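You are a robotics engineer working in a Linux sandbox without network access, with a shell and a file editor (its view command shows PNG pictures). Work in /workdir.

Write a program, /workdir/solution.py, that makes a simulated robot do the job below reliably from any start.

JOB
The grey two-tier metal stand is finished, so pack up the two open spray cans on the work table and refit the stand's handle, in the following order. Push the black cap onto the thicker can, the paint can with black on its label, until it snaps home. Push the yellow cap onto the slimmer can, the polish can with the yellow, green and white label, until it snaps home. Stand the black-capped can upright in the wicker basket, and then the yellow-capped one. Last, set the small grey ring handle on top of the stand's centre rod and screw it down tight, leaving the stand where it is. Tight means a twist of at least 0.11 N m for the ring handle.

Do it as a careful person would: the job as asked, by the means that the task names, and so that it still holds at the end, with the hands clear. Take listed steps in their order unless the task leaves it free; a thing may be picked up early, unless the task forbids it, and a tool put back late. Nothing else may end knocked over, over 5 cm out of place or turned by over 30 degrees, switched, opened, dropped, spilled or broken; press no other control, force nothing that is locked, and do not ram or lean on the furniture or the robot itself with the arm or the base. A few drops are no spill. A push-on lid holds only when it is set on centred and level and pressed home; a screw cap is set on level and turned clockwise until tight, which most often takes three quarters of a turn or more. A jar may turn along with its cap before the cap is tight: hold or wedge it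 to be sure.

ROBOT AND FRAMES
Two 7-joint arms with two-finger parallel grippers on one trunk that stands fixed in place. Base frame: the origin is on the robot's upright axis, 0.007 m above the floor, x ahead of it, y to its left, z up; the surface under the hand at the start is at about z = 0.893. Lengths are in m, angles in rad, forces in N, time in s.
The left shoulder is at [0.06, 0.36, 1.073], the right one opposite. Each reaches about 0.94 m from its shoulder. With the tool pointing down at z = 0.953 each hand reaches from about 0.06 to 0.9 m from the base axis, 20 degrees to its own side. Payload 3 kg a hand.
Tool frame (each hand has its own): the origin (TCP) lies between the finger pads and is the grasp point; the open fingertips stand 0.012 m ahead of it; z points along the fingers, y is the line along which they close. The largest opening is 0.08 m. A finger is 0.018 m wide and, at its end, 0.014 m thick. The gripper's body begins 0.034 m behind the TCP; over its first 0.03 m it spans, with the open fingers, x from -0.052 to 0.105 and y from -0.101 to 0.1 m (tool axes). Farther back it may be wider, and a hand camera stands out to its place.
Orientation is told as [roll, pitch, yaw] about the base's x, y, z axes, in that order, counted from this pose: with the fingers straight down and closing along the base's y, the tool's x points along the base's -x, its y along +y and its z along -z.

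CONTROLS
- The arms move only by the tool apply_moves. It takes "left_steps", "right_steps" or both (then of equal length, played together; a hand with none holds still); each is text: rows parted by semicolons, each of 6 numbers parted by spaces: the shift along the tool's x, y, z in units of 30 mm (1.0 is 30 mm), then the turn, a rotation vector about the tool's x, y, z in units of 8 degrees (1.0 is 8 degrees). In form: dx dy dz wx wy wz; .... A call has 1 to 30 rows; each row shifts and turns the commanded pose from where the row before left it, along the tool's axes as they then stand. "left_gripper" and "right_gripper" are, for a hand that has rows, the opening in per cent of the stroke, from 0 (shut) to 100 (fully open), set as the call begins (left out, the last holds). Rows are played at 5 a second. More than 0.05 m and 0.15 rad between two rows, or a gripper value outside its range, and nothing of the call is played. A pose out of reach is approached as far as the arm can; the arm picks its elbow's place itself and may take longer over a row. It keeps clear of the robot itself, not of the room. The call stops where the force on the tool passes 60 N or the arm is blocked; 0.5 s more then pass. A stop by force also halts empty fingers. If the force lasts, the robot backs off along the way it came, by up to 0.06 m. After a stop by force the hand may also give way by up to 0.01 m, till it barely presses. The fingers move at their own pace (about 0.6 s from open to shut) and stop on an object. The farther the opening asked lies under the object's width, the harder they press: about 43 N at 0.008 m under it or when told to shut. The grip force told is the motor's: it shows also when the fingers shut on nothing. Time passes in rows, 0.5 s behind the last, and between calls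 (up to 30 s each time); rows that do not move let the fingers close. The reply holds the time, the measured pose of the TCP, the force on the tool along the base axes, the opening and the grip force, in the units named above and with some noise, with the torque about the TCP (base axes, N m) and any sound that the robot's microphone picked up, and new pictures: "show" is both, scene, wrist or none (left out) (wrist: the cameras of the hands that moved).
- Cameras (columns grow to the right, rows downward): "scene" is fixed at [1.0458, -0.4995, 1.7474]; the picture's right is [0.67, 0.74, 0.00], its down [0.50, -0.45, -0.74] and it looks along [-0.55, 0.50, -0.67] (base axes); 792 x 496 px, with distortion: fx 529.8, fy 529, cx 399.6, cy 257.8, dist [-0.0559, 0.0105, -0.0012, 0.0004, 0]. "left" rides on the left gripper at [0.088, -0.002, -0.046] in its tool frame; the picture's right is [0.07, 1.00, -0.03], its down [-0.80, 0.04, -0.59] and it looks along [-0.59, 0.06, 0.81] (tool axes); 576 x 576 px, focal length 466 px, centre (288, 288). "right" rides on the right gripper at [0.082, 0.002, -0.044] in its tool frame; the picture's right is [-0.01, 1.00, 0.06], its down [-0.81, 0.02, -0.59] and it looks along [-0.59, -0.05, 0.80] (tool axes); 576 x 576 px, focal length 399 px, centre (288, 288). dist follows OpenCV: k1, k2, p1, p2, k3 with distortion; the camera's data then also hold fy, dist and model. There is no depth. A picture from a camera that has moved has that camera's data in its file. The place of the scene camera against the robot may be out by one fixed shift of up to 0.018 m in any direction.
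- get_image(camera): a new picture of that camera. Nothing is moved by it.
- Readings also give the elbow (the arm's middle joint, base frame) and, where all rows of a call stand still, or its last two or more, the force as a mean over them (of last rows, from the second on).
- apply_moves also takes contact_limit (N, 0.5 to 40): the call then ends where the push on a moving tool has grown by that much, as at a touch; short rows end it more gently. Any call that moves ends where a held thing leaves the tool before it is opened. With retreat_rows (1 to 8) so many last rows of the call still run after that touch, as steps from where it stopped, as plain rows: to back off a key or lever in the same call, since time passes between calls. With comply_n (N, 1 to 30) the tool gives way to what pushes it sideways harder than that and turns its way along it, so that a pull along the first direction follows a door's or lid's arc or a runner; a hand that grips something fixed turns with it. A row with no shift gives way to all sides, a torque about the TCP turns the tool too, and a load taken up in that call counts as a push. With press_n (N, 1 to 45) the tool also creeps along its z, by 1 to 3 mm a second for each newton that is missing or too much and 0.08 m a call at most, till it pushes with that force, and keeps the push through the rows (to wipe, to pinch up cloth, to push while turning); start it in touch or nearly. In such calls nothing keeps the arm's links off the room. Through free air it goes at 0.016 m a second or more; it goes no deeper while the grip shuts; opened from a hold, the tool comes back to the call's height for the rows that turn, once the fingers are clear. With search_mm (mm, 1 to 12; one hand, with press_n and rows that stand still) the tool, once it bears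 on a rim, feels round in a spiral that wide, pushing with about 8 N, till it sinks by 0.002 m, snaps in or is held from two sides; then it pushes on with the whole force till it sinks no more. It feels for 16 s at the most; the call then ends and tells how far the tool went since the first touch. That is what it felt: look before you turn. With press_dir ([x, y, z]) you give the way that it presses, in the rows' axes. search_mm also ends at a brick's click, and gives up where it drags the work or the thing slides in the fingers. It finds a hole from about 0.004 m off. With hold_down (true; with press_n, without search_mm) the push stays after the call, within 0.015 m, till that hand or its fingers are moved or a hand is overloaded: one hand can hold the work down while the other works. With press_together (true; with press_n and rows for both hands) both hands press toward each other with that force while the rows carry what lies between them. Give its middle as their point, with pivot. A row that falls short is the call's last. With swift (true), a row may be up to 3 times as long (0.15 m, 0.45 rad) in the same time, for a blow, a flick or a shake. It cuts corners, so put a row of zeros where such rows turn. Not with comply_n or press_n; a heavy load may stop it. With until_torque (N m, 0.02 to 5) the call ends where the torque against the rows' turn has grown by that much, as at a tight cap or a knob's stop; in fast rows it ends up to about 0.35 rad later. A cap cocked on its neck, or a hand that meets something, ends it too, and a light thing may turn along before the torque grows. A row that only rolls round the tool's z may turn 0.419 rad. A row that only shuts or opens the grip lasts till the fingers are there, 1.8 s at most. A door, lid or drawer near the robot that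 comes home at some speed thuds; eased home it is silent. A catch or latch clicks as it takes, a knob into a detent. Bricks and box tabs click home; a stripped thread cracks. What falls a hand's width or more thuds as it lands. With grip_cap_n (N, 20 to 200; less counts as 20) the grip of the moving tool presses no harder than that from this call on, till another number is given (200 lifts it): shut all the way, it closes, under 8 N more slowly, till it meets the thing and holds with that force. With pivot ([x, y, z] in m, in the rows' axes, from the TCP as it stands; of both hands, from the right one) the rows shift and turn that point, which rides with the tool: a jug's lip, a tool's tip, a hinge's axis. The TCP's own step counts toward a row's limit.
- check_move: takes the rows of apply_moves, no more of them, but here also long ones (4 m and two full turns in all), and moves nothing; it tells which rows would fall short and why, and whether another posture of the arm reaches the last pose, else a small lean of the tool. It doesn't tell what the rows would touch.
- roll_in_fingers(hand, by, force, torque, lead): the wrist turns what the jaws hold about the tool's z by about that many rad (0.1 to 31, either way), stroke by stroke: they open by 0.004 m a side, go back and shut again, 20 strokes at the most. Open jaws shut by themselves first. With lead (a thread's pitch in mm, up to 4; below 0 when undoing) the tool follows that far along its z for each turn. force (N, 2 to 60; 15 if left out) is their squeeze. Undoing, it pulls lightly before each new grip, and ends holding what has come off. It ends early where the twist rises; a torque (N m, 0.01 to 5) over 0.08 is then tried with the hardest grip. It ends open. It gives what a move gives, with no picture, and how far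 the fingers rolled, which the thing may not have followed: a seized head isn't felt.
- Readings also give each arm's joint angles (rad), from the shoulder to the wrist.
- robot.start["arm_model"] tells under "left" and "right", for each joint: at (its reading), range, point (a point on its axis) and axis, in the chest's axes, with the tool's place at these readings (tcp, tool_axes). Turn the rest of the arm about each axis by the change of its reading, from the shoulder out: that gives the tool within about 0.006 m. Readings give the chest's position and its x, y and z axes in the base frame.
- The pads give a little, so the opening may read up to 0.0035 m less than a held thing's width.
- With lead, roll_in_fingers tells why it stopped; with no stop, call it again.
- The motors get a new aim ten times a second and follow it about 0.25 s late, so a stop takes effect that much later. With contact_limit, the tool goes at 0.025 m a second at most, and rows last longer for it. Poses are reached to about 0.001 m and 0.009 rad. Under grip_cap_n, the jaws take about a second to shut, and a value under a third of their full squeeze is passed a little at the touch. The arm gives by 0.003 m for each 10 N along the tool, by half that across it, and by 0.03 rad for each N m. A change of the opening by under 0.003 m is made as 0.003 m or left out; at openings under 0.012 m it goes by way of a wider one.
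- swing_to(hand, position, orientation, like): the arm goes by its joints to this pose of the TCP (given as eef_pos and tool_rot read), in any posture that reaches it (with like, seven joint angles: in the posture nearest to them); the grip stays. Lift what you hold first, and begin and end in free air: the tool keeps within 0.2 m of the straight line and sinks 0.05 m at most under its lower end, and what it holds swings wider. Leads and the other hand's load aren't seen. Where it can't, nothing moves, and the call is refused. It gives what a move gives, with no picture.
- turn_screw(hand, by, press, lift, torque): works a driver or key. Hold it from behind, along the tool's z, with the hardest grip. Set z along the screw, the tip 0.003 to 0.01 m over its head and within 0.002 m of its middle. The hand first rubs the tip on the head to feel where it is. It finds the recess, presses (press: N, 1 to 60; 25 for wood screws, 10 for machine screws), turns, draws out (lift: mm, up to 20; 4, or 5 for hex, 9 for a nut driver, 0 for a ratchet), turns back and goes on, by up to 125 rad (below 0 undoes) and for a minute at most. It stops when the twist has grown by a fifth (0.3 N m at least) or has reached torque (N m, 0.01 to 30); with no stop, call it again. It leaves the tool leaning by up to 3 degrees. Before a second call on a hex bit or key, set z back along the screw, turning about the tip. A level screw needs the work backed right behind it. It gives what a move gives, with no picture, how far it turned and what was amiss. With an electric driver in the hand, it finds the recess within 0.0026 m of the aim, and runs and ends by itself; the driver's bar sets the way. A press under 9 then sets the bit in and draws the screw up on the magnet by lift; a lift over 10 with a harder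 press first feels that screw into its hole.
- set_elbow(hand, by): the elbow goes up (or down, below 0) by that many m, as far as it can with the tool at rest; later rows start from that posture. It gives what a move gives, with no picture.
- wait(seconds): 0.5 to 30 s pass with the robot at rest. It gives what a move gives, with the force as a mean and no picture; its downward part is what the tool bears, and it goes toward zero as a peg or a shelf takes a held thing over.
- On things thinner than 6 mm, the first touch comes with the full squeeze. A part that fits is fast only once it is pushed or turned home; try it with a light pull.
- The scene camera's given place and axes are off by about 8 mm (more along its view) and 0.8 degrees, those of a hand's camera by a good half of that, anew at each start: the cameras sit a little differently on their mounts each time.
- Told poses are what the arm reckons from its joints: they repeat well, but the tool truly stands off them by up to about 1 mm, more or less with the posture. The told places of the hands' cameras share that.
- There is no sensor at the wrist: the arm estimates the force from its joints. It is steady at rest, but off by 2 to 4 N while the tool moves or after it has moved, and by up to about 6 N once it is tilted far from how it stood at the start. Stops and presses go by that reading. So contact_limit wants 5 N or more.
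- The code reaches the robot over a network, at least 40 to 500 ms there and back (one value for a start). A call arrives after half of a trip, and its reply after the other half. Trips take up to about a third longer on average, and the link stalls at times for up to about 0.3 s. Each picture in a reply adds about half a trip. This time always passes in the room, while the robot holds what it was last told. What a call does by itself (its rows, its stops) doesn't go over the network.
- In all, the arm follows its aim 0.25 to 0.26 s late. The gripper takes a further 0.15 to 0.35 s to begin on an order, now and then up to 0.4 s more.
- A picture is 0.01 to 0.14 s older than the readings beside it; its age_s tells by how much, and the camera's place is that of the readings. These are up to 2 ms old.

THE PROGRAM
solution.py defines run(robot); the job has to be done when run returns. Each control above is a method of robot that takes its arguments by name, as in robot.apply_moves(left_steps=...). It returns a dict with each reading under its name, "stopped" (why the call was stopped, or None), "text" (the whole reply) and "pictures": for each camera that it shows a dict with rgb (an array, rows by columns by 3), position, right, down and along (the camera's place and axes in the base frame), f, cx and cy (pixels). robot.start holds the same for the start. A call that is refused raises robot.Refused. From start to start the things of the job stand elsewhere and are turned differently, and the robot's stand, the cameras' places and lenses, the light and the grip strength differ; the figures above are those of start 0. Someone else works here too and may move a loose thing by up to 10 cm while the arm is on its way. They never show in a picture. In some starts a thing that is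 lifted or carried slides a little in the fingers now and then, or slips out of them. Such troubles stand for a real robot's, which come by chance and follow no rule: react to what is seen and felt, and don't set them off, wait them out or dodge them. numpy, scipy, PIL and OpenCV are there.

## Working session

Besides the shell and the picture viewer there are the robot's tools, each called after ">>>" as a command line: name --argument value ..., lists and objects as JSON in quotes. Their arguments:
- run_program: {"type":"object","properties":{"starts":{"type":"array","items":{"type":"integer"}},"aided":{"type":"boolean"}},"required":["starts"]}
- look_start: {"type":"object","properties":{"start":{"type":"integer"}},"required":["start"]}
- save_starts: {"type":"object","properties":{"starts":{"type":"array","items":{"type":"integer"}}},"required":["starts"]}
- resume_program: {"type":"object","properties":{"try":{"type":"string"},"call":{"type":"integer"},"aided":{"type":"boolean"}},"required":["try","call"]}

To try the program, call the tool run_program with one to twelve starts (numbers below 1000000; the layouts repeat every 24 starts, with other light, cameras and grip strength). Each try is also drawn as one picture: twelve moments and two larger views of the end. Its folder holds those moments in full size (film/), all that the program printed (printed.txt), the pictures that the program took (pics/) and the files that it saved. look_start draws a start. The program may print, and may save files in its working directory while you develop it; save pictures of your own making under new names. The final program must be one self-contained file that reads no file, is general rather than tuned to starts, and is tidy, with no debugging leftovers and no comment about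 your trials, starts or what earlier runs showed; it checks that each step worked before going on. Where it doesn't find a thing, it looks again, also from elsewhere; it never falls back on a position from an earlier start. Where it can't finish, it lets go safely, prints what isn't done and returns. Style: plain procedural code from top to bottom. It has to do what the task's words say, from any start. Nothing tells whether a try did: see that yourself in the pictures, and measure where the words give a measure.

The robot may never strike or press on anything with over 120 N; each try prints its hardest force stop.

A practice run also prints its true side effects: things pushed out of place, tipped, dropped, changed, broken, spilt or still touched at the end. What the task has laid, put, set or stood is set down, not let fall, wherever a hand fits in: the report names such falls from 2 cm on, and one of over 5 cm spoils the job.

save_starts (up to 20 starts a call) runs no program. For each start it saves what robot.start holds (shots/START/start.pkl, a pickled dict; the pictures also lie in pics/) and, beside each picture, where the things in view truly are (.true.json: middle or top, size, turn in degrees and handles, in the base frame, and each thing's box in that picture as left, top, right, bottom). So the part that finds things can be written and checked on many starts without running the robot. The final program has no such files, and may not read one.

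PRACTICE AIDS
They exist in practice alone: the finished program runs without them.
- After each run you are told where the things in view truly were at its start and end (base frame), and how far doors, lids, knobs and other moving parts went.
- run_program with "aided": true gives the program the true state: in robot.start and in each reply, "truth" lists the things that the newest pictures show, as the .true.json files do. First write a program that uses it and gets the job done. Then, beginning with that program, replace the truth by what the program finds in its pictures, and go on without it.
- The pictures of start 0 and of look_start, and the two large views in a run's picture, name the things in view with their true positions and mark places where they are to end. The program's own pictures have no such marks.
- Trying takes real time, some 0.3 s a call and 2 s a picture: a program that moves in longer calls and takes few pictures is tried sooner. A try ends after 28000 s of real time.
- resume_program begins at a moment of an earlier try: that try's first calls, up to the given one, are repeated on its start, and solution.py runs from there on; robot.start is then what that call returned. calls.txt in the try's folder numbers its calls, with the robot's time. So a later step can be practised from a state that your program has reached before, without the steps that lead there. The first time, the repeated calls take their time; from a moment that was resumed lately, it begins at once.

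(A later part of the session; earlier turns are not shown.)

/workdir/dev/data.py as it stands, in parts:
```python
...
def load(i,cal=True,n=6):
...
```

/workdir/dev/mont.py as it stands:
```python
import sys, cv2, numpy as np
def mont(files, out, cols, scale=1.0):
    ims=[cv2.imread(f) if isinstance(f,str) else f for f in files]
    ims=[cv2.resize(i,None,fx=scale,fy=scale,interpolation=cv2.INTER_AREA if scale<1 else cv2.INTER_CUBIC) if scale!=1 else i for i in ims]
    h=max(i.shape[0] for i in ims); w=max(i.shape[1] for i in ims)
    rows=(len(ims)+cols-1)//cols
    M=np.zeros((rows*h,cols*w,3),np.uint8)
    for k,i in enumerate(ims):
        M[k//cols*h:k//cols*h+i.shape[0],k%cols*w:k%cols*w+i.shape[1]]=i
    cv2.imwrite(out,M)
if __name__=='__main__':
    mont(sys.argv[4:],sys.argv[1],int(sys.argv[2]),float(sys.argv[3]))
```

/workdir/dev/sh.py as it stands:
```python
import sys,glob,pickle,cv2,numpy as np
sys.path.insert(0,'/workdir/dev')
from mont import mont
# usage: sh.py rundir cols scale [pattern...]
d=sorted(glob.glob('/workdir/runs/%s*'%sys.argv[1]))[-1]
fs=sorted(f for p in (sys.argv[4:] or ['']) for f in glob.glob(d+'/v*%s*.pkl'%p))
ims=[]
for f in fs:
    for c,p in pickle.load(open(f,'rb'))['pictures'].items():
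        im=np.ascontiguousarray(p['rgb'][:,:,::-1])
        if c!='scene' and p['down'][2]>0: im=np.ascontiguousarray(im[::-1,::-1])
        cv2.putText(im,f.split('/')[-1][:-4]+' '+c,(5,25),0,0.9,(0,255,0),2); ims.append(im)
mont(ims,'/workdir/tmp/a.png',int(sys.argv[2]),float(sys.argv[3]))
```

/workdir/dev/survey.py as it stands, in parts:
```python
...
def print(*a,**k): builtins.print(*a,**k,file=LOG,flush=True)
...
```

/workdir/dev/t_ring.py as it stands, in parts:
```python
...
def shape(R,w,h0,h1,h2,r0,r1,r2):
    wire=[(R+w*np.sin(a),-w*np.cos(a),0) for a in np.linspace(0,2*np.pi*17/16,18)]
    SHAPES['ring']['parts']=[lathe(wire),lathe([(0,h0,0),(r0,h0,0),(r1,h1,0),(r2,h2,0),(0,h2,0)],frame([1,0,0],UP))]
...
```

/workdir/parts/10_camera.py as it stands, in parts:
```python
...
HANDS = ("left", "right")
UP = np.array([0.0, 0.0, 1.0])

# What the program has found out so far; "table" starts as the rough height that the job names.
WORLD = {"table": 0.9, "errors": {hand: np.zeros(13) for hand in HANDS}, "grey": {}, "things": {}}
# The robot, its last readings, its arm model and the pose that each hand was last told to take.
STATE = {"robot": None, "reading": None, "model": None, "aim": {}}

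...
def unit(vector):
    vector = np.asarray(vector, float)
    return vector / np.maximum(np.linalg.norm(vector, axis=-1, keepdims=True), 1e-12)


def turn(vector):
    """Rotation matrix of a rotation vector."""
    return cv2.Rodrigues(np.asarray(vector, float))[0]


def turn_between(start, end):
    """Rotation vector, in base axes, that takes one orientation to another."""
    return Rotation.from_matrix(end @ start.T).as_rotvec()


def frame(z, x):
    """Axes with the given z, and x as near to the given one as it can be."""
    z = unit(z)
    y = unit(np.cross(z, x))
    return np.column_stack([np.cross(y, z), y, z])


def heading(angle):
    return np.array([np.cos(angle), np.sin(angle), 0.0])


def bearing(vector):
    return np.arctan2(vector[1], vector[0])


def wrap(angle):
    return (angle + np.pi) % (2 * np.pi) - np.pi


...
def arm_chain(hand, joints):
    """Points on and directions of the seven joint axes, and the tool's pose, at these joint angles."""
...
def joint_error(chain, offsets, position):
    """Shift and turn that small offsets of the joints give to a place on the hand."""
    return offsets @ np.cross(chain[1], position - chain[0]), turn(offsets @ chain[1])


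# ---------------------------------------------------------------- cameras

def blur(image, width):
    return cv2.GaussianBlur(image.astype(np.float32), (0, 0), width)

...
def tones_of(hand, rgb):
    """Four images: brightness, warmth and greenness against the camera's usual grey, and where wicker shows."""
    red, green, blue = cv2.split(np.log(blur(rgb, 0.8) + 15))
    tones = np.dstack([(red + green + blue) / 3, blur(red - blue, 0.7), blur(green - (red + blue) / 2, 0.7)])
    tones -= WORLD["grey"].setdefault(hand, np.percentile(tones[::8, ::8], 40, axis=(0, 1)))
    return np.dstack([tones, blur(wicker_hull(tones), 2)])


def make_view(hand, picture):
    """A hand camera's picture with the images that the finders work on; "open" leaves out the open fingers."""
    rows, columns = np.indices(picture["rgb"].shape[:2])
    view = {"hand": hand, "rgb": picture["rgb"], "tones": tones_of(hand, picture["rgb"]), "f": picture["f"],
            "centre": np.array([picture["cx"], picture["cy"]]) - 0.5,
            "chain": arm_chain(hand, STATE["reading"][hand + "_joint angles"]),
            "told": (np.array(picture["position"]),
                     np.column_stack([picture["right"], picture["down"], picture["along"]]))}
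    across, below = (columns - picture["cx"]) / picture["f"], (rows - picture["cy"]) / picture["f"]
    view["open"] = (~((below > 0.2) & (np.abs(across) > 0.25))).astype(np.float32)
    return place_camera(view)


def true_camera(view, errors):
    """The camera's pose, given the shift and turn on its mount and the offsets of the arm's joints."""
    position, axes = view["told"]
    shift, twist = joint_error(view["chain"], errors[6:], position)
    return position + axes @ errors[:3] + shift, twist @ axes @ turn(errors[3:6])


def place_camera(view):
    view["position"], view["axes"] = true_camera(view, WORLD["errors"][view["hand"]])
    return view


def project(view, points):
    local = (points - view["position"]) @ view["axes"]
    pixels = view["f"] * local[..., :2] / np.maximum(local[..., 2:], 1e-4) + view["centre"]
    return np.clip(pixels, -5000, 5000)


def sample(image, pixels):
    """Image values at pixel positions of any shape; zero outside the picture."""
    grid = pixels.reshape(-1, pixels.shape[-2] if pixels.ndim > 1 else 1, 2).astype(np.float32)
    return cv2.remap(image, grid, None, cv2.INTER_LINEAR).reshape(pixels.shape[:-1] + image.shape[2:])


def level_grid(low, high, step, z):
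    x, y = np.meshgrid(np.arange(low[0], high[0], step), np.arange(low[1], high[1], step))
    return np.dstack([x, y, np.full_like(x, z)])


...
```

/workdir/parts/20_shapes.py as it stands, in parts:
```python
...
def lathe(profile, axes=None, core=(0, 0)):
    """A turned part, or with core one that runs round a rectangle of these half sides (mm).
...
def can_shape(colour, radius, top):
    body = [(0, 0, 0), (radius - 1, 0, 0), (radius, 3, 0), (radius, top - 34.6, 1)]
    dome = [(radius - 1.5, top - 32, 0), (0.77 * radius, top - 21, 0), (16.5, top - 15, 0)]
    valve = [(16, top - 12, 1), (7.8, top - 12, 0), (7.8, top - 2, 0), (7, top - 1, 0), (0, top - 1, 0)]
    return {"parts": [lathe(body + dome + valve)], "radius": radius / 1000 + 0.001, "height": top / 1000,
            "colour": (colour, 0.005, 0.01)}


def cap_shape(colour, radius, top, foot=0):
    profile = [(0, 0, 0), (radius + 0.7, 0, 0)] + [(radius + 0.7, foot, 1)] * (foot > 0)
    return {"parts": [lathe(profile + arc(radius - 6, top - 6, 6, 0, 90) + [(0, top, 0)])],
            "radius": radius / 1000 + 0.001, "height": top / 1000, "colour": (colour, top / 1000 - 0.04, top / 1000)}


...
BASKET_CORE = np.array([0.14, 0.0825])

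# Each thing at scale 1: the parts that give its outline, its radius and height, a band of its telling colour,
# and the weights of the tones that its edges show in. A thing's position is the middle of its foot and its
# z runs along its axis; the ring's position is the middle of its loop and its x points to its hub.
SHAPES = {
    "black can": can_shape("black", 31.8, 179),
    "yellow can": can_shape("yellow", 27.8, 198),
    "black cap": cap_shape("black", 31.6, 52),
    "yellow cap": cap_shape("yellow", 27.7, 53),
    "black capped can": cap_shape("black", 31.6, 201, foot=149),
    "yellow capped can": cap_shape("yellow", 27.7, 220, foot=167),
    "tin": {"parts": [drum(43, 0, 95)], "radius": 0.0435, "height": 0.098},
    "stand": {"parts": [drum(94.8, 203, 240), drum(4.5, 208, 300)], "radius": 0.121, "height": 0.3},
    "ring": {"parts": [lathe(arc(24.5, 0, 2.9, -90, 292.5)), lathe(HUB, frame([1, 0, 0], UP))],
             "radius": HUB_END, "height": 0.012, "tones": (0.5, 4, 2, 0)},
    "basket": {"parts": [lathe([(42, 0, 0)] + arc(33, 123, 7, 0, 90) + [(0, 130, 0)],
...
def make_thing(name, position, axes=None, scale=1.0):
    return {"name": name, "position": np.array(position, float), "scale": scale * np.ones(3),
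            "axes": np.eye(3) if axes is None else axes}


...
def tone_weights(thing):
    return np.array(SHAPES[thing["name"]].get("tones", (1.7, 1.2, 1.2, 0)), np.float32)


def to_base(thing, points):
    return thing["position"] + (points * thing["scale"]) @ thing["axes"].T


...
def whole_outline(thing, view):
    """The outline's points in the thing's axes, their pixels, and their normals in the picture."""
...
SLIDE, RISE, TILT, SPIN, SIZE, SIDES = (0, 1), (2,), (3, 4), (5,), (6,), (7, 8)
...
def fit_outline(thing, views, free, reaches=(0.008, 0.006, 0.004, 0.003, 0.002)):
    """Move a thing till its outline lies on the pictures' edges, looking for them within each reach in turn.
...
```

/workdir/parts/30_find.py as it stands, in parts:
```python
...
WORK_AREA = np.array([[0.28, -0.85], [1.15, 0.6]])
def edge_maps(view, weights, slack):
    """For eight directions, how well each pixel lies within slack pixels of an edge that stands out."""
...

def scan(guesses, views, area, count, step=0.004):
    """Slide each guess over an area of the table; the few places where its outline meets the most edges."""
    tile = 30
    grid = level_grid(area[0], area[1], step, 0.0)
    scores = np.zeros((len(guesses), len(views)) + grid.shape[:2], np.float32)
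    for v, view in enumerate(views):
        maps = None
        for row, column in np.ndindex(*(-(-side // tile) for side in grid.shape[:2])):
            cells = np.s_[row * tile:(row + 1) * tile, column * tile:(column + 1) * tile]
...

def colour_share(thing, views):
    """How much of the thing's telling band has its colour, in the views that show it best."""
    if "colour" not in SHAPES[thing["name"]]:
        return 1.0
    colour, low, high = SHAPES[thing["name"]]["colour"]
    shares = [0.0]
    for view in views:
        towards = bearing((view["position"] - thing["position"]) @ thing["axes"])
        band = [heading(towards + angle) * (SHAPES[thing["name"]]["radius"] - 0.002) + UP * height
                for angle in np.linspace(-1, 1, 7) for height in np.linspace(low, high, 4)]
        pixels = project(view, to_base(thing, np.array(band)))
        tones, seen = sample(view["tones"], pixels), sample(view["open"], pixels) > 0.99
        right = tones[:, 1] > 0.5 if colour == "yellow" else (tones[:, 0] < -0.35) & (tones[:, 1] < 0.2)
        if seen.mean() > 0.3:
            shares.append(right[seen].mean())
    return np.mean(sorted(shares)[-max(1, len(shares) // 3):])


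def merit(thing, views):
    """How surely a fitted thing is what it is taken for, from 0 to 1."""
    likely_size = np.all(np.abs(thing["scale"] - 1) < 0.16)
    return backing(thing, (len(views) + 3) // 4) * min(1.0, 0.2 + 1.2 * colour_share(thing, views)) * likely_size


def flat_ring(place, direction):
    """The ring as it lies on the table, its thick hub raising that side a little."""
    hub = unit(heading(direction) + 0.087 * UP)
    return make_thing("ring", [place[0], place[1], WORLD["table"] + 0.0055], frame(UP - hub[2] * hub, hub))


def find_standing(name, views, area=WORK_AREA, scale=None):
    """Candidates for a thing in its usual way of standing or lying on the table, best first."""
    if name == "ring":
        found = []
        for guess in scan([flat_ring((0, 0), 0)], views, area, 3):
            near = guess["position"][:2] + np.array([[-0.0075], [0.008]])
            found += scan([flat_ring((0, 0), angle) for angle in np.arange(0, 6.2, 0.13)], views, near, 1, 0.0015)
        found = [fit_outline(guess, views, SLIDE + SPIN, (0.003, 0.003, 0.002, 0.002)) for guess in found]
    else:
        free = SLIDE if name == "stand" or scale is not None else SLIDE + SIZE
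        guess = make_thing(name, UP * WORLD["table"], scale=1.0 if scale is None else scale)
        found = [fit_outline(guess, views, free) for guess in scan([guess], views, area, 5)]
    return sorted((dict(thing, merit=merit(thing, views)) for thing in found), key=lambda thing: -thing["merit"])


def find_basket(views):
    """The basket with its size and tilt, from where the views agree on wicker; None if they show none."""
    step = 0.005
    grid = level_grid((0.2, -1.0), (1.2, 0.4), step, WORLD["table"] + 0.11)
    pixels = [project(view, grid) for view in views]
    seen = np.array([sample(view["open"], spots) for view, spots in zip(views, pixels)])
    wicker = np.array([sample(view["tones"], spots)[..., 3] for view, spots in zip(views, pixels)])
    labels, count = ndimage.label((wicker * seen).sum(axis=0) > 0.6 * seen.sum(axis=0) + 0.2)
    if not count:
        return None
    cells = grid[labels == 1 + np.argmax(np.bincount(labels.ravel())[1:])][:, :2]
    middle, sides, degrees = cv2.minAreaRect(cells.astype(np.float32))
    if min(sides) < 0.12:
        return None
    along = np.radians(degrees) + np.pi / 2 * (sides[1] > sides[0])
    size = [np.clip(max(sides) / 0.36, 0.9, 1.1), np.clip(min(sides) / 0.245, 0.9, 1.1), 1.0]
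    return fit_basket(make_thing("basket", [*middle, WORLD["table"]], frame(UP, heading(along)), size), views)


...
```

```bash
cd /workdir && python3 - <<'E'
import pickle,numpy as np
o=pickle.load(open('runs/013_start0/survey.pkl','rb'))
for h in ('left','right'):
    m=o[0]['arm_model'][h]; print(h,np.round(m['range'],2).tolist()); print(np.round(m['point'],3).tolist())
print(o[1]['text'][-700:])
print(o[0]['truth'][:2])
E
python3 dev/sh.py 005 4 0.55 06_ 07_ 10_ 11_; cp tmp/a.png tmp/m0.png; python3 dev/sh.py 004 4 0.55 01_ 02_ 03_ 05_; python3 dev/mont.py tmp/a.png 1 1 tmp/m0.png tmp/a.png
```

```text
left [[-2.86, 2.86], [-1.73, 1.73], [-2.86, 2.86], [0.1, 3.04], [-2.86, 2.86], [-0.58, 3.12], [-3.65, 2.08]]
[[0.06, 0.36, 0.0], [0.06, 0.36, 0.0], [-0.045, 0.365, 0.298], [0.033, 0.356, 0.325], [0.377, 0.314, 0.509], [0.377, 0.314, 0.509], [0.465, 0.304, 0.402]]
right [[-2.86, 2.86], [-1.73, 1.73], [-2.86, 2.86], [0.1, 3.04], [-2.86, 2.86], [-0.58, 3.12], [-3.65, 2.08]]
[[0.06, -0.36, 0.0], [0.06, -0.36, 0.0], [-0.016, -0.395, 0.305], [0.05, -0.351, 0.326], [0.322, -0.163, 0.538], [0.322, -0.163, 0.538], [0.394, -0.113, 0.431]]
9, 0.11]
left_width: 0.0801
left_grasp_force: 0.1
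left_joint angles: [0.003, -0.483, -0.072, 1.597, -0.044, 2.124, -0.084]
left_elbow: [-0.0141, 0.3661, 1.3909]
right_eef_pos: [0.4001, -0.1006, 1.3804]
right_tool_rot: [0.002, 0.002, 0.702]
right_contact_force: [0.0, 0.8, 0.3]
right_wrist_torque: [-0.15, -0.12, 0.01]
right_width: 0.0801
right_grasp_force: 0.1
right_joint angles: [0.513, -0.271, 0.106, 1.552, 0.031, 1.861, -0.077]
right_elbow: [0.051, -0.355, 1.3989]
left joints allow a turn about the tool's z of: [5.76, -4.014]
right joints allow a turn about the tool's z of: [2.269, -3.665]
chest position: [0.0001, -0.0, 1.0728]
chest axes: [[1.0, 0.0, 0.0], [0.0, 1.0, 0.0], [0.0, 0.0, 1.0]]
[{'name': 'spray can', 'centre': [0.857, -0.113, 0.984], 'size': [0.067, 0.067, 0.183], 'yaw': 69.0, 'tilt': 0, 'foot_top_z': [0.893, 1.075]}, {'name': 'furniture polish can', 'centre': [0.667, 0.19, 0.997], 'size': [0.061, 0.061, 0.208], 'yaw': -24.0, 'tilt': 0, 'foot_top_z': [0.893, 1.101]}]
```

View /workdir/tmp/a.png

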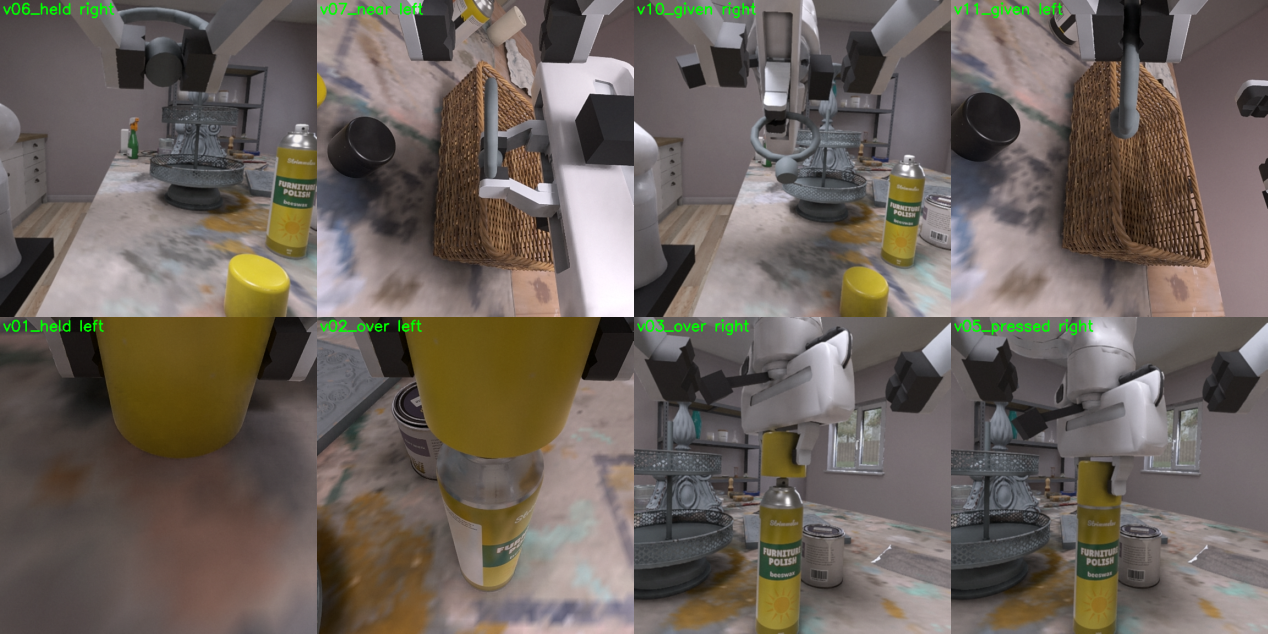

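```bash
cd /workdir && python3 - <<'E'
s=open('parts/10_camera.py').read()
s=s.replace('''# The robot, its last readings, its arm model and the pose that each hand was last told to take.
STATE = {"robot": None, "reading": None, "model": None, "aim": {}}''','''# The robot, its last readings, its arm model, each camera's pose in its tool's frame, and what each hand holds.
STATE = {"robot": None, "reading": None, "model": None, "mount": {}, "held": {}}''')
s=s.replace('UP = np.array([0.0, 0.0, 1.0])\n','UP = np.array([0.0, 0.0, 1.0])\nDOWNWARD = np.diag([-1.0, 1.0, -1.0])\n')
s=s.replace('''

# ---------------------------------------------------------------- cameras
''','''

def read(hand, name):
    return np.array(STATE["reading"][hand + "_" + name])


def told_pose(hand):
    return read(hand, "eef_pos"), Rotation.from_euler("xyz", read(hand, "tool_rot")).as_matrix() @ DOWNWARD


def pose(hand):
    """The tool's position and axes, put right by the joint offsets that the cameras have shown."""
    position, axes = told_pose(hand)
    shift, twist = joint_error(arm_chain(hand, read(hand, "joint angles")), WORLD["errors"][hand][6:], position)
    return position + shift, twist @ axes


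# ---------------------------------------------------------------- cameras
''')
a=s.index('def make_view'); b=s.index('def true_camera')
s=s[:a]+'''def make_view(hand, picture):
    """A hand camera's picture with the images that the finders work on."""
    return place_camera({
        "hand": hand, "rgb": picture["rgb"], "tones": tones_of(hand, picture["rgb"]), "f": picture["f"],
        "centre": np.array([picture["cx"], picture["cy"]]) - 0.5, "tool": told_pose(hand),
        "opening": read(hand, "width"), "chain": arm_chain(hand, read(hand, "joint angles")),
        "told": (np.array(picture["position"]), np.column_stack([picture[k] for k in ("right", "down", "along")]))})


'''+s[b:]
a=s.index('def place_camera'); b=s.index('def project')
s=s[:a]+'''def place_camera(view):
    """Set the view's camera pose, and its mask "open" of the pixels that the fingers don't cover."""
    view["position"], view["axes"] = true_camera(view, WORLD["errors"][view["hand"]])
    view["open"] = np.ones(view["rgb"].shape[:2], np.float32)
    for side in (-1, 1):
        finger = [(x, side * (view["opening"] / 2 + y), z) for x in (-0.011, 0.011)
                  for y, z in ((-0.001, 0.014), (0.017, 0.014), (-0.001, -0.03), (0.03, -0.03))]
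        cover(view, view["tool"][0] + np.array(finger) @ view["tool"][1].T)
    return view


def cover(view, points):
    cv2.fillConvexPoly(view["open"], cv2.convexHull(np.round(project(view, points)).astype(np.int32)), 0.0)


'''+s[b:]
open('parts/10_camera.py','w').write(s)

s=open('parts/20_shapes.py').read()
s=s.replace('''    return {"parts": [lathe(body + dome + valve)], "radius": radius / 1000 + 0.001, "height": top / 1000,
            "colour": (colour, 0.005, 0.01)}''','''    return {"parts": [lathe(body + dome + valve)], "radius": radius / 1000 + 0.001, "height": top / 1000,
            "solid": [(radius + 1, 0, top - 32), (0.8 * radius, 0, top - 21), (17, 0, top - 12), (8, 0, top)],
            "colour": (colour, 0.005, 0.01)}''')
s=s.replace('''            "radius": radius / 1000 + 0.001, "height": top / 1000, "colour": (colour, top / 1000 - 0.04, top / 1000)}''','''            "radius": radius / 1000 + 0.001, "height": top / 1000, "solid": [(radius + 1, 0, top)],
            "colour": (colour, top / 1000 - 0.04, top / 1000)}''')
s=s.replace('"radius": 0.0435, "height": 0.098},','"radius": 0.0435, "height": 0.098, "solid": [(44, 0, 98)]},')
s=s.replace('"radius": 0.121, "height": 0.3},','"radius": 0.121, "height": 0.3,\n              "solid": [(76, 0, 62), (121, 58, 105), (96, 200, 243), (6, 0, 300)]},')
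s=s.replace('"height": 0.012, "tones"','"height": 0.012, "solid": [(40, -4, 7)], "tones"')
s=s.replace('''its radius and height, a band of its telling colour,
# and the weights of the tones that its edges show in. A thing's position is the middle of its foot and its
# z runs along its axis; the ring's position is the middle of its loop and its x points to its hub.''','''its radius and height, the cylinders that it fills
# (radius, bottom and top in mm), a band of its telling colour, and the weights of the tones that its edges
# show in. A thing's position is the middle of its foot and its z runs along its axis; the ring's position
# is the middle of its loop and its x points to its hub.''')
open('parts/20_shapes.py','w').write(s)

s=open('parts/30_find.py').read()
a=s.index('def scan'); b=s.index('def colour_share')
s=s[:a]+'''def tile_scores(guess, view, maps, tile):
    """How well the guess's outline meets the view's edges at each spot of a small tile of the table."""
    middle = tile.mean(axis=(0, 1))
    placed = dict(guess, position=guess["position"] + middle)
    points, _, normals = whole_outline(placed, view)
    some = np.linspace(0, len(points) - 1, 56).astype(int)
    facing = np.round(np.arctan2(normals[some, 1], normals[some, 0]) * 8 / np.pi).astype(int) % 8
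    local = ((to_base(placed, points[some]) - view["position"]) @ view["axes"]).astype(np.float32)
    local = local[:, None, None] + ((tile - middle) @ view["axes"]).astype(np.float32)
    pixels = local[..., :2] * (view["f"] / np.maximum(local[..., 2:], 0.02)) + view["centre"].astype(np.float32)
    return sum(sample(maps[k], pixels[facing == k]).sum(axis=0) for k in np.unique(facing)) / len(some)


def scan(guesses, views, areas, count, step):
    """Slide the guesses over areas of the table; for each area, the few places where one meets the most edges."""
    grids = [level_grid(area[0], area[1], step, 0.0) for area in areas]
    scores = [np.zeros((len(guesses), len(views)) + grid.shape[:2], np.float32) for grid in grids]
    middle = to_base(guesses[0], UP * SHAPES[guesses[0]["name"]]["height"] / 2) * UP
    for v, view in enumerate(views):
        maps = None
        for grid, score in zip(grids, scores):
            for row, column in np.ndindex(*(-(-side // 30) for side in grid.shape[:2])):
                cells = np.s_[30 * row:30 * row + 30, 30 * column:30 * column + 30]
                if not sample(view["open"], project(view, grid[cells][::3, ::3] + middle)).any():
                    continue
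                if maps is None:
                    slack = 0.6 * step * view["f"] / max((view["position"] - middle)[2], 0.15)
                    maps = edge_maps(view, tone_weights(guesses[0]), int(max(slack, 1)))
                for g, guess in enumerate(guesses):
                    score[g, v][cells] = tile_scores(guess, view, maps, grid[cells])
    found = []
    for grid, score in zip(grids, scores):
        score = np.sort(score, axis=1)[:, -4:].mean(axis=1)
        best = score.max(axis=0)
        peaks = np.argwhere((best == ndimage.maximum_filter(best, 11)) & (best > 0.02))
        for row, column in sorted(peaks, key=lambda cell: -best[tuple(cell)])[:count]:
            guess = guesses[score[:, row, column].argmax()]
            found.append(dict(guess, position=guess["position"] + grid[row, column]))
    return found


def around(position, distance):
    return position[:2] + np.array([[-distance], [distance]])


'''+s[b:]
a=s.index('def find_standing'); b=s.index('def find_basket')
s=s[:a]+'''def find_standing(name, views, area=WORK_AREA, scale=None):
    """Candidates for a thing in its usual way of standing or lying on the table, best first."""
    guess = make_thing(name, UP * WORLD["table"], scale=1.0 if scale is None else scale)
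    variants, free = [guess], SLIDE
    if name == "ring":
        variants, free = [flat_ring((0, 0), angle) for angle in np.arange(0, 6.2, 0.13)], SLIDE + SPIN
        guess = variants[0]
    elif scale is None:
        variants, free = [dict(guess, scale=size * np.ones(3)) for size in np.arange(0.9, 1.11, 0.02)], SLIDE + SIZE
    places = [around(rough["position"], 0.015) for rough in scan([guess], views, [area], 5, 0.004)]
    found = [fit_outline(fine, views, free, (0.003, 0.003, 0.002, 0.002))
             for fine in scan(variants, views, places, 1, 0.0015)]
    found = [dict(thing, merit=merit(thing, views)) for thing in found if has_room(thing)]
    return sorted(found, key=lambda thing: -thing["merit"])


def has_room(thing):
    """Whether a candidate stands clear of the things that are known to be there."""
    middle = to_base(thing, UP[None] * SHAPES[thing["name"]]["height"] / 2)
    return all(distance_to(other, middle)[0] > 0.005 for other in others(thing["name"]))


'''+s[b:]
open('parts/30_find.py','w').write(s)
E
cat > parts/25_room.py <<'E'
# ---------------------------------------------------------------- room and reach

def others(*names):
    return [thing for name, thing in WORLD["things"].items() if name not in names]


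def distance_to(thing, points):
    """How far points lie outside a thing; below zero inside it."""
    local = (points - thing["position"]) @ thing["axes"] / thing["scale"]
    height = local[..., 2]
    if thing["name"] == "basket":
        out = np.linalg.norm(np.maximum(np.abs(local[..., :2]) - BASKET_CORE, 0), axis=-1)
        level = np.clip(height, 0.0, 0.123)
        wall = np.hypot(out - 0.013 - 0.16 * level, height - level) - 0.008
        return np.minimum(wall, np.maximum(out - 0.015, height - 0.008))
    out, nearest = np.hypot(local[..., 0], local[..., 1]), np.inf
    for radius, bottom, top in np.array(SHAPES[thing["name"]]["solid"]) / 1000:
        side, end = out - radius, np.maximum(bottom - height, height - top)
        outside = np.hypot(np.maximum(side, 0), np.maximum(end, 0))
        nearest = np.minimum(nearest, outside + np.minimum(np.maximum(side, end), 0))
    return nearest


def block(low, high, counts, radius=0.0):
    """Balls (x, y, z, radius) on a lattice from one corner to the other."""
    steps = [np.linspace(a, b, count) for a, b, count in zip(low, high, counts)]
    return np.stack(np.meshgrid(*steps, [radius]), axis=-1).reshape(-1, 4)


PALM = block((-0.021, -0.05, -0.034), (0.021, 0.05, -0.034), (7, 15, 1))
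HAND_BODY = np.vstack([block((-0.016, -0.093, -0.085), (0.016, 0.093, -0.043), (3, 13, 3), 0.009),
                       block((-0.04, 0, -0.06), (-0.04, 0, -0.06), (1, 1, 1), 0.02),
                       block((0.05, 0, -0.065), (0.05, 0, -0.065), (1, 1, 1), 0.02),
                       block((0.09, 0, -0.055), (0.09, 0, -0.055), (1, 1, 1), 0.023),
                       block((0, 0, -0.24), (0, 0, -0.12), (1, 1, 4), 0.052)])


def hand_balls(opening):
    """The hand and wrist as balls in the tool's frame."""
    inner = opening / 2
    finger = np.vstack([block((-0.009, inner, 0.0), (0.009, inner + 0.014, 0.012), (2, 2, 2)),
                        block((-0.01, inner, -0.03), (0.01, inner + 0.026, -0.015), (2, 3, 2))])
    return np.vstack([finger, finger * [1, -1, 1, 1], HAND_BODY])


def thing_balls(thing):
    """Points on a thing's outside, as balls without size."""
    rings = [heading(angle) * radius + UP * height
             for radius, bottom, top in np.array(SHAPES[thing["name"]]["solid"][:1]) / 1000
             for height in np.linspace(bottom, top, 2 + int((top - bottom) / 0.025))
             for angle in np.arange(0, 6.2, np.pi / 6)]
    return np.column_stack([to_base(thing, np.array(rings)), np.zeros(len(rings))])


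def shoulder(hand):
    reading = STATE["reading"]
    return np.array(reading["chest position"]) + STATE["model"][hand]["point"][0] @ np.array(reading["chest axes"])


def lean_and_spin(hand, position, axes):
    """An orientation as a lean away from straight down and a spin about the upright that the wrist can take."""
    lean = unit(np.cross(-UP, axes[:, 2])) * np.arccos(np.clip(-axes[2, 2], -1, 1))
    middle = bearing(position - 0.2 * axes[:, 2] - shoulder(hand)) + wrist_middle(hand)
    return lean, middle + wrap(bearing(-turn(-lean) @ axes[:, 0]) - middle)


def wrist_middle(hand):
    model = STATE["model"][hand]
    return np.sign(model["axis"][6, 2]) * model["range"][6].mean()


def oriented(lean, spin):
    return turn(lean) @ turn(UP * spin) @ DOWNWARD


def arm_shape(hand, position, axes):
    """The arm as balls with its elbow up, and how far (m) it stays within its reach and its joints' ranges."""
    upper, lower, start = 0.3266, 0.3928, shoulder(hand)
    lean, spin = lean_and_spin(hand, position, axes)
    back = position - 0.207 * axes[:, 2]
    outward = heading(bearing(back - start))
    wrist = back - 0.088 * turn(lean) @ outward
    span, along, sideways = np.linalg.norm(wrist - start), unit(wrist - start), np.cross(UP, outward)
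    ahead = min(upper, (span ** 2 + upper ** 2 - lower ** 2) / (2 * span))
    elbow = start + along * ahead + np.cross(along, sideways) * np.sqrt(max(upper ** 2 - ahead ** 2, 0))
    forearm = unit(wrist - elbow)
    bent_up = np.arctan2(axes[:, 2] @ outward, -axes[2, 2]) - np.arctan2(forearm @ outward, -forearm[2])
    spare = min(0.712 - span, span - 0.26, (wrist - start) @ outward - 0.12, 0.1 * (0.3 - bent_up),
                0.1 * (2.7 - abs(spin - bearing(outward) - wrist_middle(hand))))
    balls = [elbow + 0.05 * side * sideways for side in (-1, 1)]
    balls += [wrist + 0.06 * side * sideways - back_by * forearm for side in (-1, 1) for back_by in (0.0, 0.08)]
    balls += [wrist + share * (elbow - wrist) for share in (0.0, 0.2, 0.4, 0.6, 0.8)]
    return np.column_stack([balls, np.full(len(balls), 0.058)]), spare


def placed(balls, position, axes):
    return np.column_stack([position + balls[:, :3] @ axes.T, balls[:, 3]])


def whole_arm(hand):
    return np.vstack([placed(HAND_BODY[::2], *pose(hand)), arm_shape(hand, *pose(hand))[0]])


def margins(hand, poses, balls, things, other_arm=True):
    """For each pose of a hand, the gap between it and all around it, and its spare reach.

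    balls are the hand and its load in the tool's frame. Fingertips and loads may come down to the table.
    The table beyond the stand is taken to be full of tall things.
    """
    arms, spare = zip(*[arm_shape(hand, *at) for at in poses])
    both = np.array([np.vstack([placed(balls, *at), arm]) for at, arm in zip(poses, arms)])
    points, radii = both[..., :3], both[..., 3]
    above = points[..., 2] - WORLD["table"]
    gaps = [np.where(radii > 0, above, 0.03 + 8 * above)] + [distance_to(thing, points) for thing in things]
    if "stand" in WORLD["things"]:
        beyond = max(0.6, WORLD["things"]["stand"]["position"][1] + 0.16)
        gaps.append(np.maximum(np.maximum(beyond - points[..., 1], 0.3 - points[..., 0]), above - 0.55))
    gap = (np.min(gaps, axis=0) - radii).min(axis=1)
    if other_arm:
        other, few = whole_arm(HANDS[hand == "left"]), both[:, ::-2]
        apart = np.linalg.norm(few[:, :, None, :3] - other[:, :3], axis=-1) - few[:, :, None, 3] - other[:, 3]
        gap = np.minimum(gap, apart.min(axis=(1, 2)) - 0.02)
    return gap, np.array(spare)


def between(hand, start, end, step, sweep):
    """Poses on the straight way from start to end, with the end but not the start."""
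    (lean, spin), (end_lean, end_spin) = lean_and_spin(hand, *start), lean_and_spin(hand, *end)
    angle = np.linalg.norm(end_lean - lean) + abs(end_spin - spin)
    count = int(np.ceil(max(1.0, np.linalg.norm(end[0] - start[0]) / step, angle / sweep)))
    return [(start[0] + k * (end[0] - start[0]), oriented(lean + k * (end_lean - lean), spin + k * (end_spin - spin)))
            for k in np.arange(1, count + 1) / count]


def detours(start, end):
    """Pairs of places by which to go from start to end, the shorter and lower ways first."""
    top = max(start[2], end[2])
    ways = [(start, end)] + [(start + UP * (level - start[2]), end + UP * (level - end[2]))
                             for level in top + np.arange(0, 0.42, 0.03)]
    chance = np.random.default_rng(0)
    for size in np.linspace(0.03, 0.22, 260):
        first, last = (place + size * (chance.normal(size=3) * [1, 1, 0] + UP * chance.uniform(0, 1.6))
                       for place in (start, end))
        ways.append([(first, last), (first, first), (last, last), (first, end + (first - end) * UP)][len(ways) % 4])
    return sorted(ways, key=lambda way: np.linalg.norm(np.diff([start, *way, end], axis=0), axis=1).sum())


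def route(hand, start, end, balls, things):
    """Poses that lead a hand from start to end with room to spare, or None."""
    (first_gap, last_gap), spare = margins(hand, [start, end], balls, things)
    for room in (0.03, 0.012):
        for first, last in detours(start[0], end[0]):
            stops = [start, (first, start[1]), (last, end[1]), end]
            for leg in (1, 0, 2):
                poses = between(hand, stops[leg], stops[leg + 1], 0.025, 0.25)
                gaps, spares = margins(hand, poses, balls, things)
                gone, left = (np.array([np.linalg.norm(at[0] - tip[0]) for at in poses]) for tip in (start, end))
                needed = np.minimum(room, np.minimum(first_gap + 0.1 * gone, last_gap + 0.1 * left) - 0.006)
                needed = np.maximum(needed, min(first_gap, last_gap, 0.006) - 0.001)
                if np.any(gaps < needed) or spares.min() < min(0.0, spare.min()):
                    break
            else:
                return stops[1:]
    return None


E
cat > parts/40_move.py <<'E'
# ---------------------------------------------------------------- moving

def act(control, **arguments):
    STATE["reading"] = getattr(STATE["robot"], control)(**arguments)
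    return STATE["reading"]


def rows_through(hand, stops, step, sweep):
    """Rows that take the hand from where it is through these poses."""
    poses = [pose(hand)]
    for stop in stops:
        poses += between(hand, poses[-1], stop, step, sweep)
    return [np.concatenate([(b[0] - a[0]) @ a[1] / 0.03, turn_between(a[1], b[1]) @ a[1] / np.radians(8)])
            for a, b in zip(poses, poses[1:])]


def still(count):
    return [np.zeros(6)] * count


def play(rows, **options):
    """Play rows for one or both hands, in as many calls as it takes, up to the first stop."""
    length = max(len(some) for some in rows.values())
    for first in range(0, length, 30):
        steps = {hand + "_steps": "; ".join(" ".join("%.5f" % value for value in row)
                                            for row in (some + still(length - len(some)))[first:first + 30])
                 for hand, some in rows.items()}
        if act("apply_moves", **steps, **options)["stopped"]:
            break
    return STATE["reading"]


def move(hand, *stops, step=0.035, sweep=0.13, **options):
    return play({hand: rows_through(hand, stops, step, sweep)}, **options)


def shifted(at, shift):
    return at[0] + shift, at[1]


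def backed(at, distance):
    return shifted(at, -distance * at[1][:, 2])


def set_fingers(hand, opening):
    """Open or shut the fingers and wait for them; gives the opening that they reach."""
    play({hand: still(1)}, **{hand + "_gripper": min(100.0, 100 * opening / 0.08)})
    return read(hand, "width")


def in_frame(thing, at):
    """A thing as it lies in a frame with this pose."""
    return dict(thing, position=(thing["position"] - at[0]) @ at[1], axes=at[1].T @ thing["axes"])


def from_frame(thing, at):
    return dict(thing, position=at[0] + at[1] @ thing["position"], axes=at[1] @ thing["axes"])


def tool_for(held, goal):
    """The tool's pose that brings a thing, as it lies in the hand, to the pose of goal."""
    axes = goal["axes"] @ held["axes"].T
    return goal["position"] - axes @ held["position"], axes


def held_thing(hand):
    return from_frame(STATE["held"][hand], pose(hand))


def loaded_hand(hand):
    load = [thing_balls(STATE["held"][hand])] if hand in STATE["held"] else []
    return np.vstack([hand_balls(read(hand, "width"))] + load)


def check_load(hand):
    """Give up the step if what the hand held is gone."""
    if hand in STATE["held"]:
        if STATE["reading"]["stopped"]:
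            act("wait", seconds=0.5)
        if read(hand, "width") < 0.5 * STATE["held"][hand]["width"]:
            thing = held_thing(hand)
            del STATE["held"][hand]
            WORLD["lost"][thing["name"]] = thing
            raise RuntimeError("the %s slipped out of the fingers" % thing["name"])


def go(hand, *stops, **options):
    """Move through free air, and give up the step unless the hand arrives with its load."""
    stopped = move(hand, *stops, **options)["stopped"]
    check_load(hand)
    if stopped:
        raise RuntimeError("the %s hand was stopped: %s" % (hand, stopped))
    position, axes = pose(hand)
    if np.linalg.norm(position - stops[-1][0]) > 0.012 or np.linalg.norm(turn_between(axes, stops[-1][1])) > 0.08:
        raise RuntimeError("the %s hand did not reach its place" % hand)


def in_reach(hand, stops):
    """Whether the arm itself says that it can follow these poses."""
    rows = rows_through(hand, stops, 0.3, 0.5)
    text = "; ".join(" ".join("%.5f" % value for value in row) for row in rows[:30])
    return "fall short" not in STATE["robot"].check_move(**{hand + "_steps": text})["text"]


def travel(hand, choices):
    """Go round all obstacles to the first of the choices that can be reached, and tell which it was.

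    A choice is a list of poses: the hand goes to the first, and must be able to go on through the rest.
    """
    for index, poses in enumerate(choices[:12]):
        stops = route(hand, pose(hand), poses[0], loaded_hand(hand), others())
        if stops and in_reach(hand, stops + poses[1:]):
            go(hand, *stops, step=0.025 if hand in STATE["held"] else 0.04)
            return index
    raise RuntimeError("the %s hand finds no free way" % hand)


E
```

```text
(no output)
```

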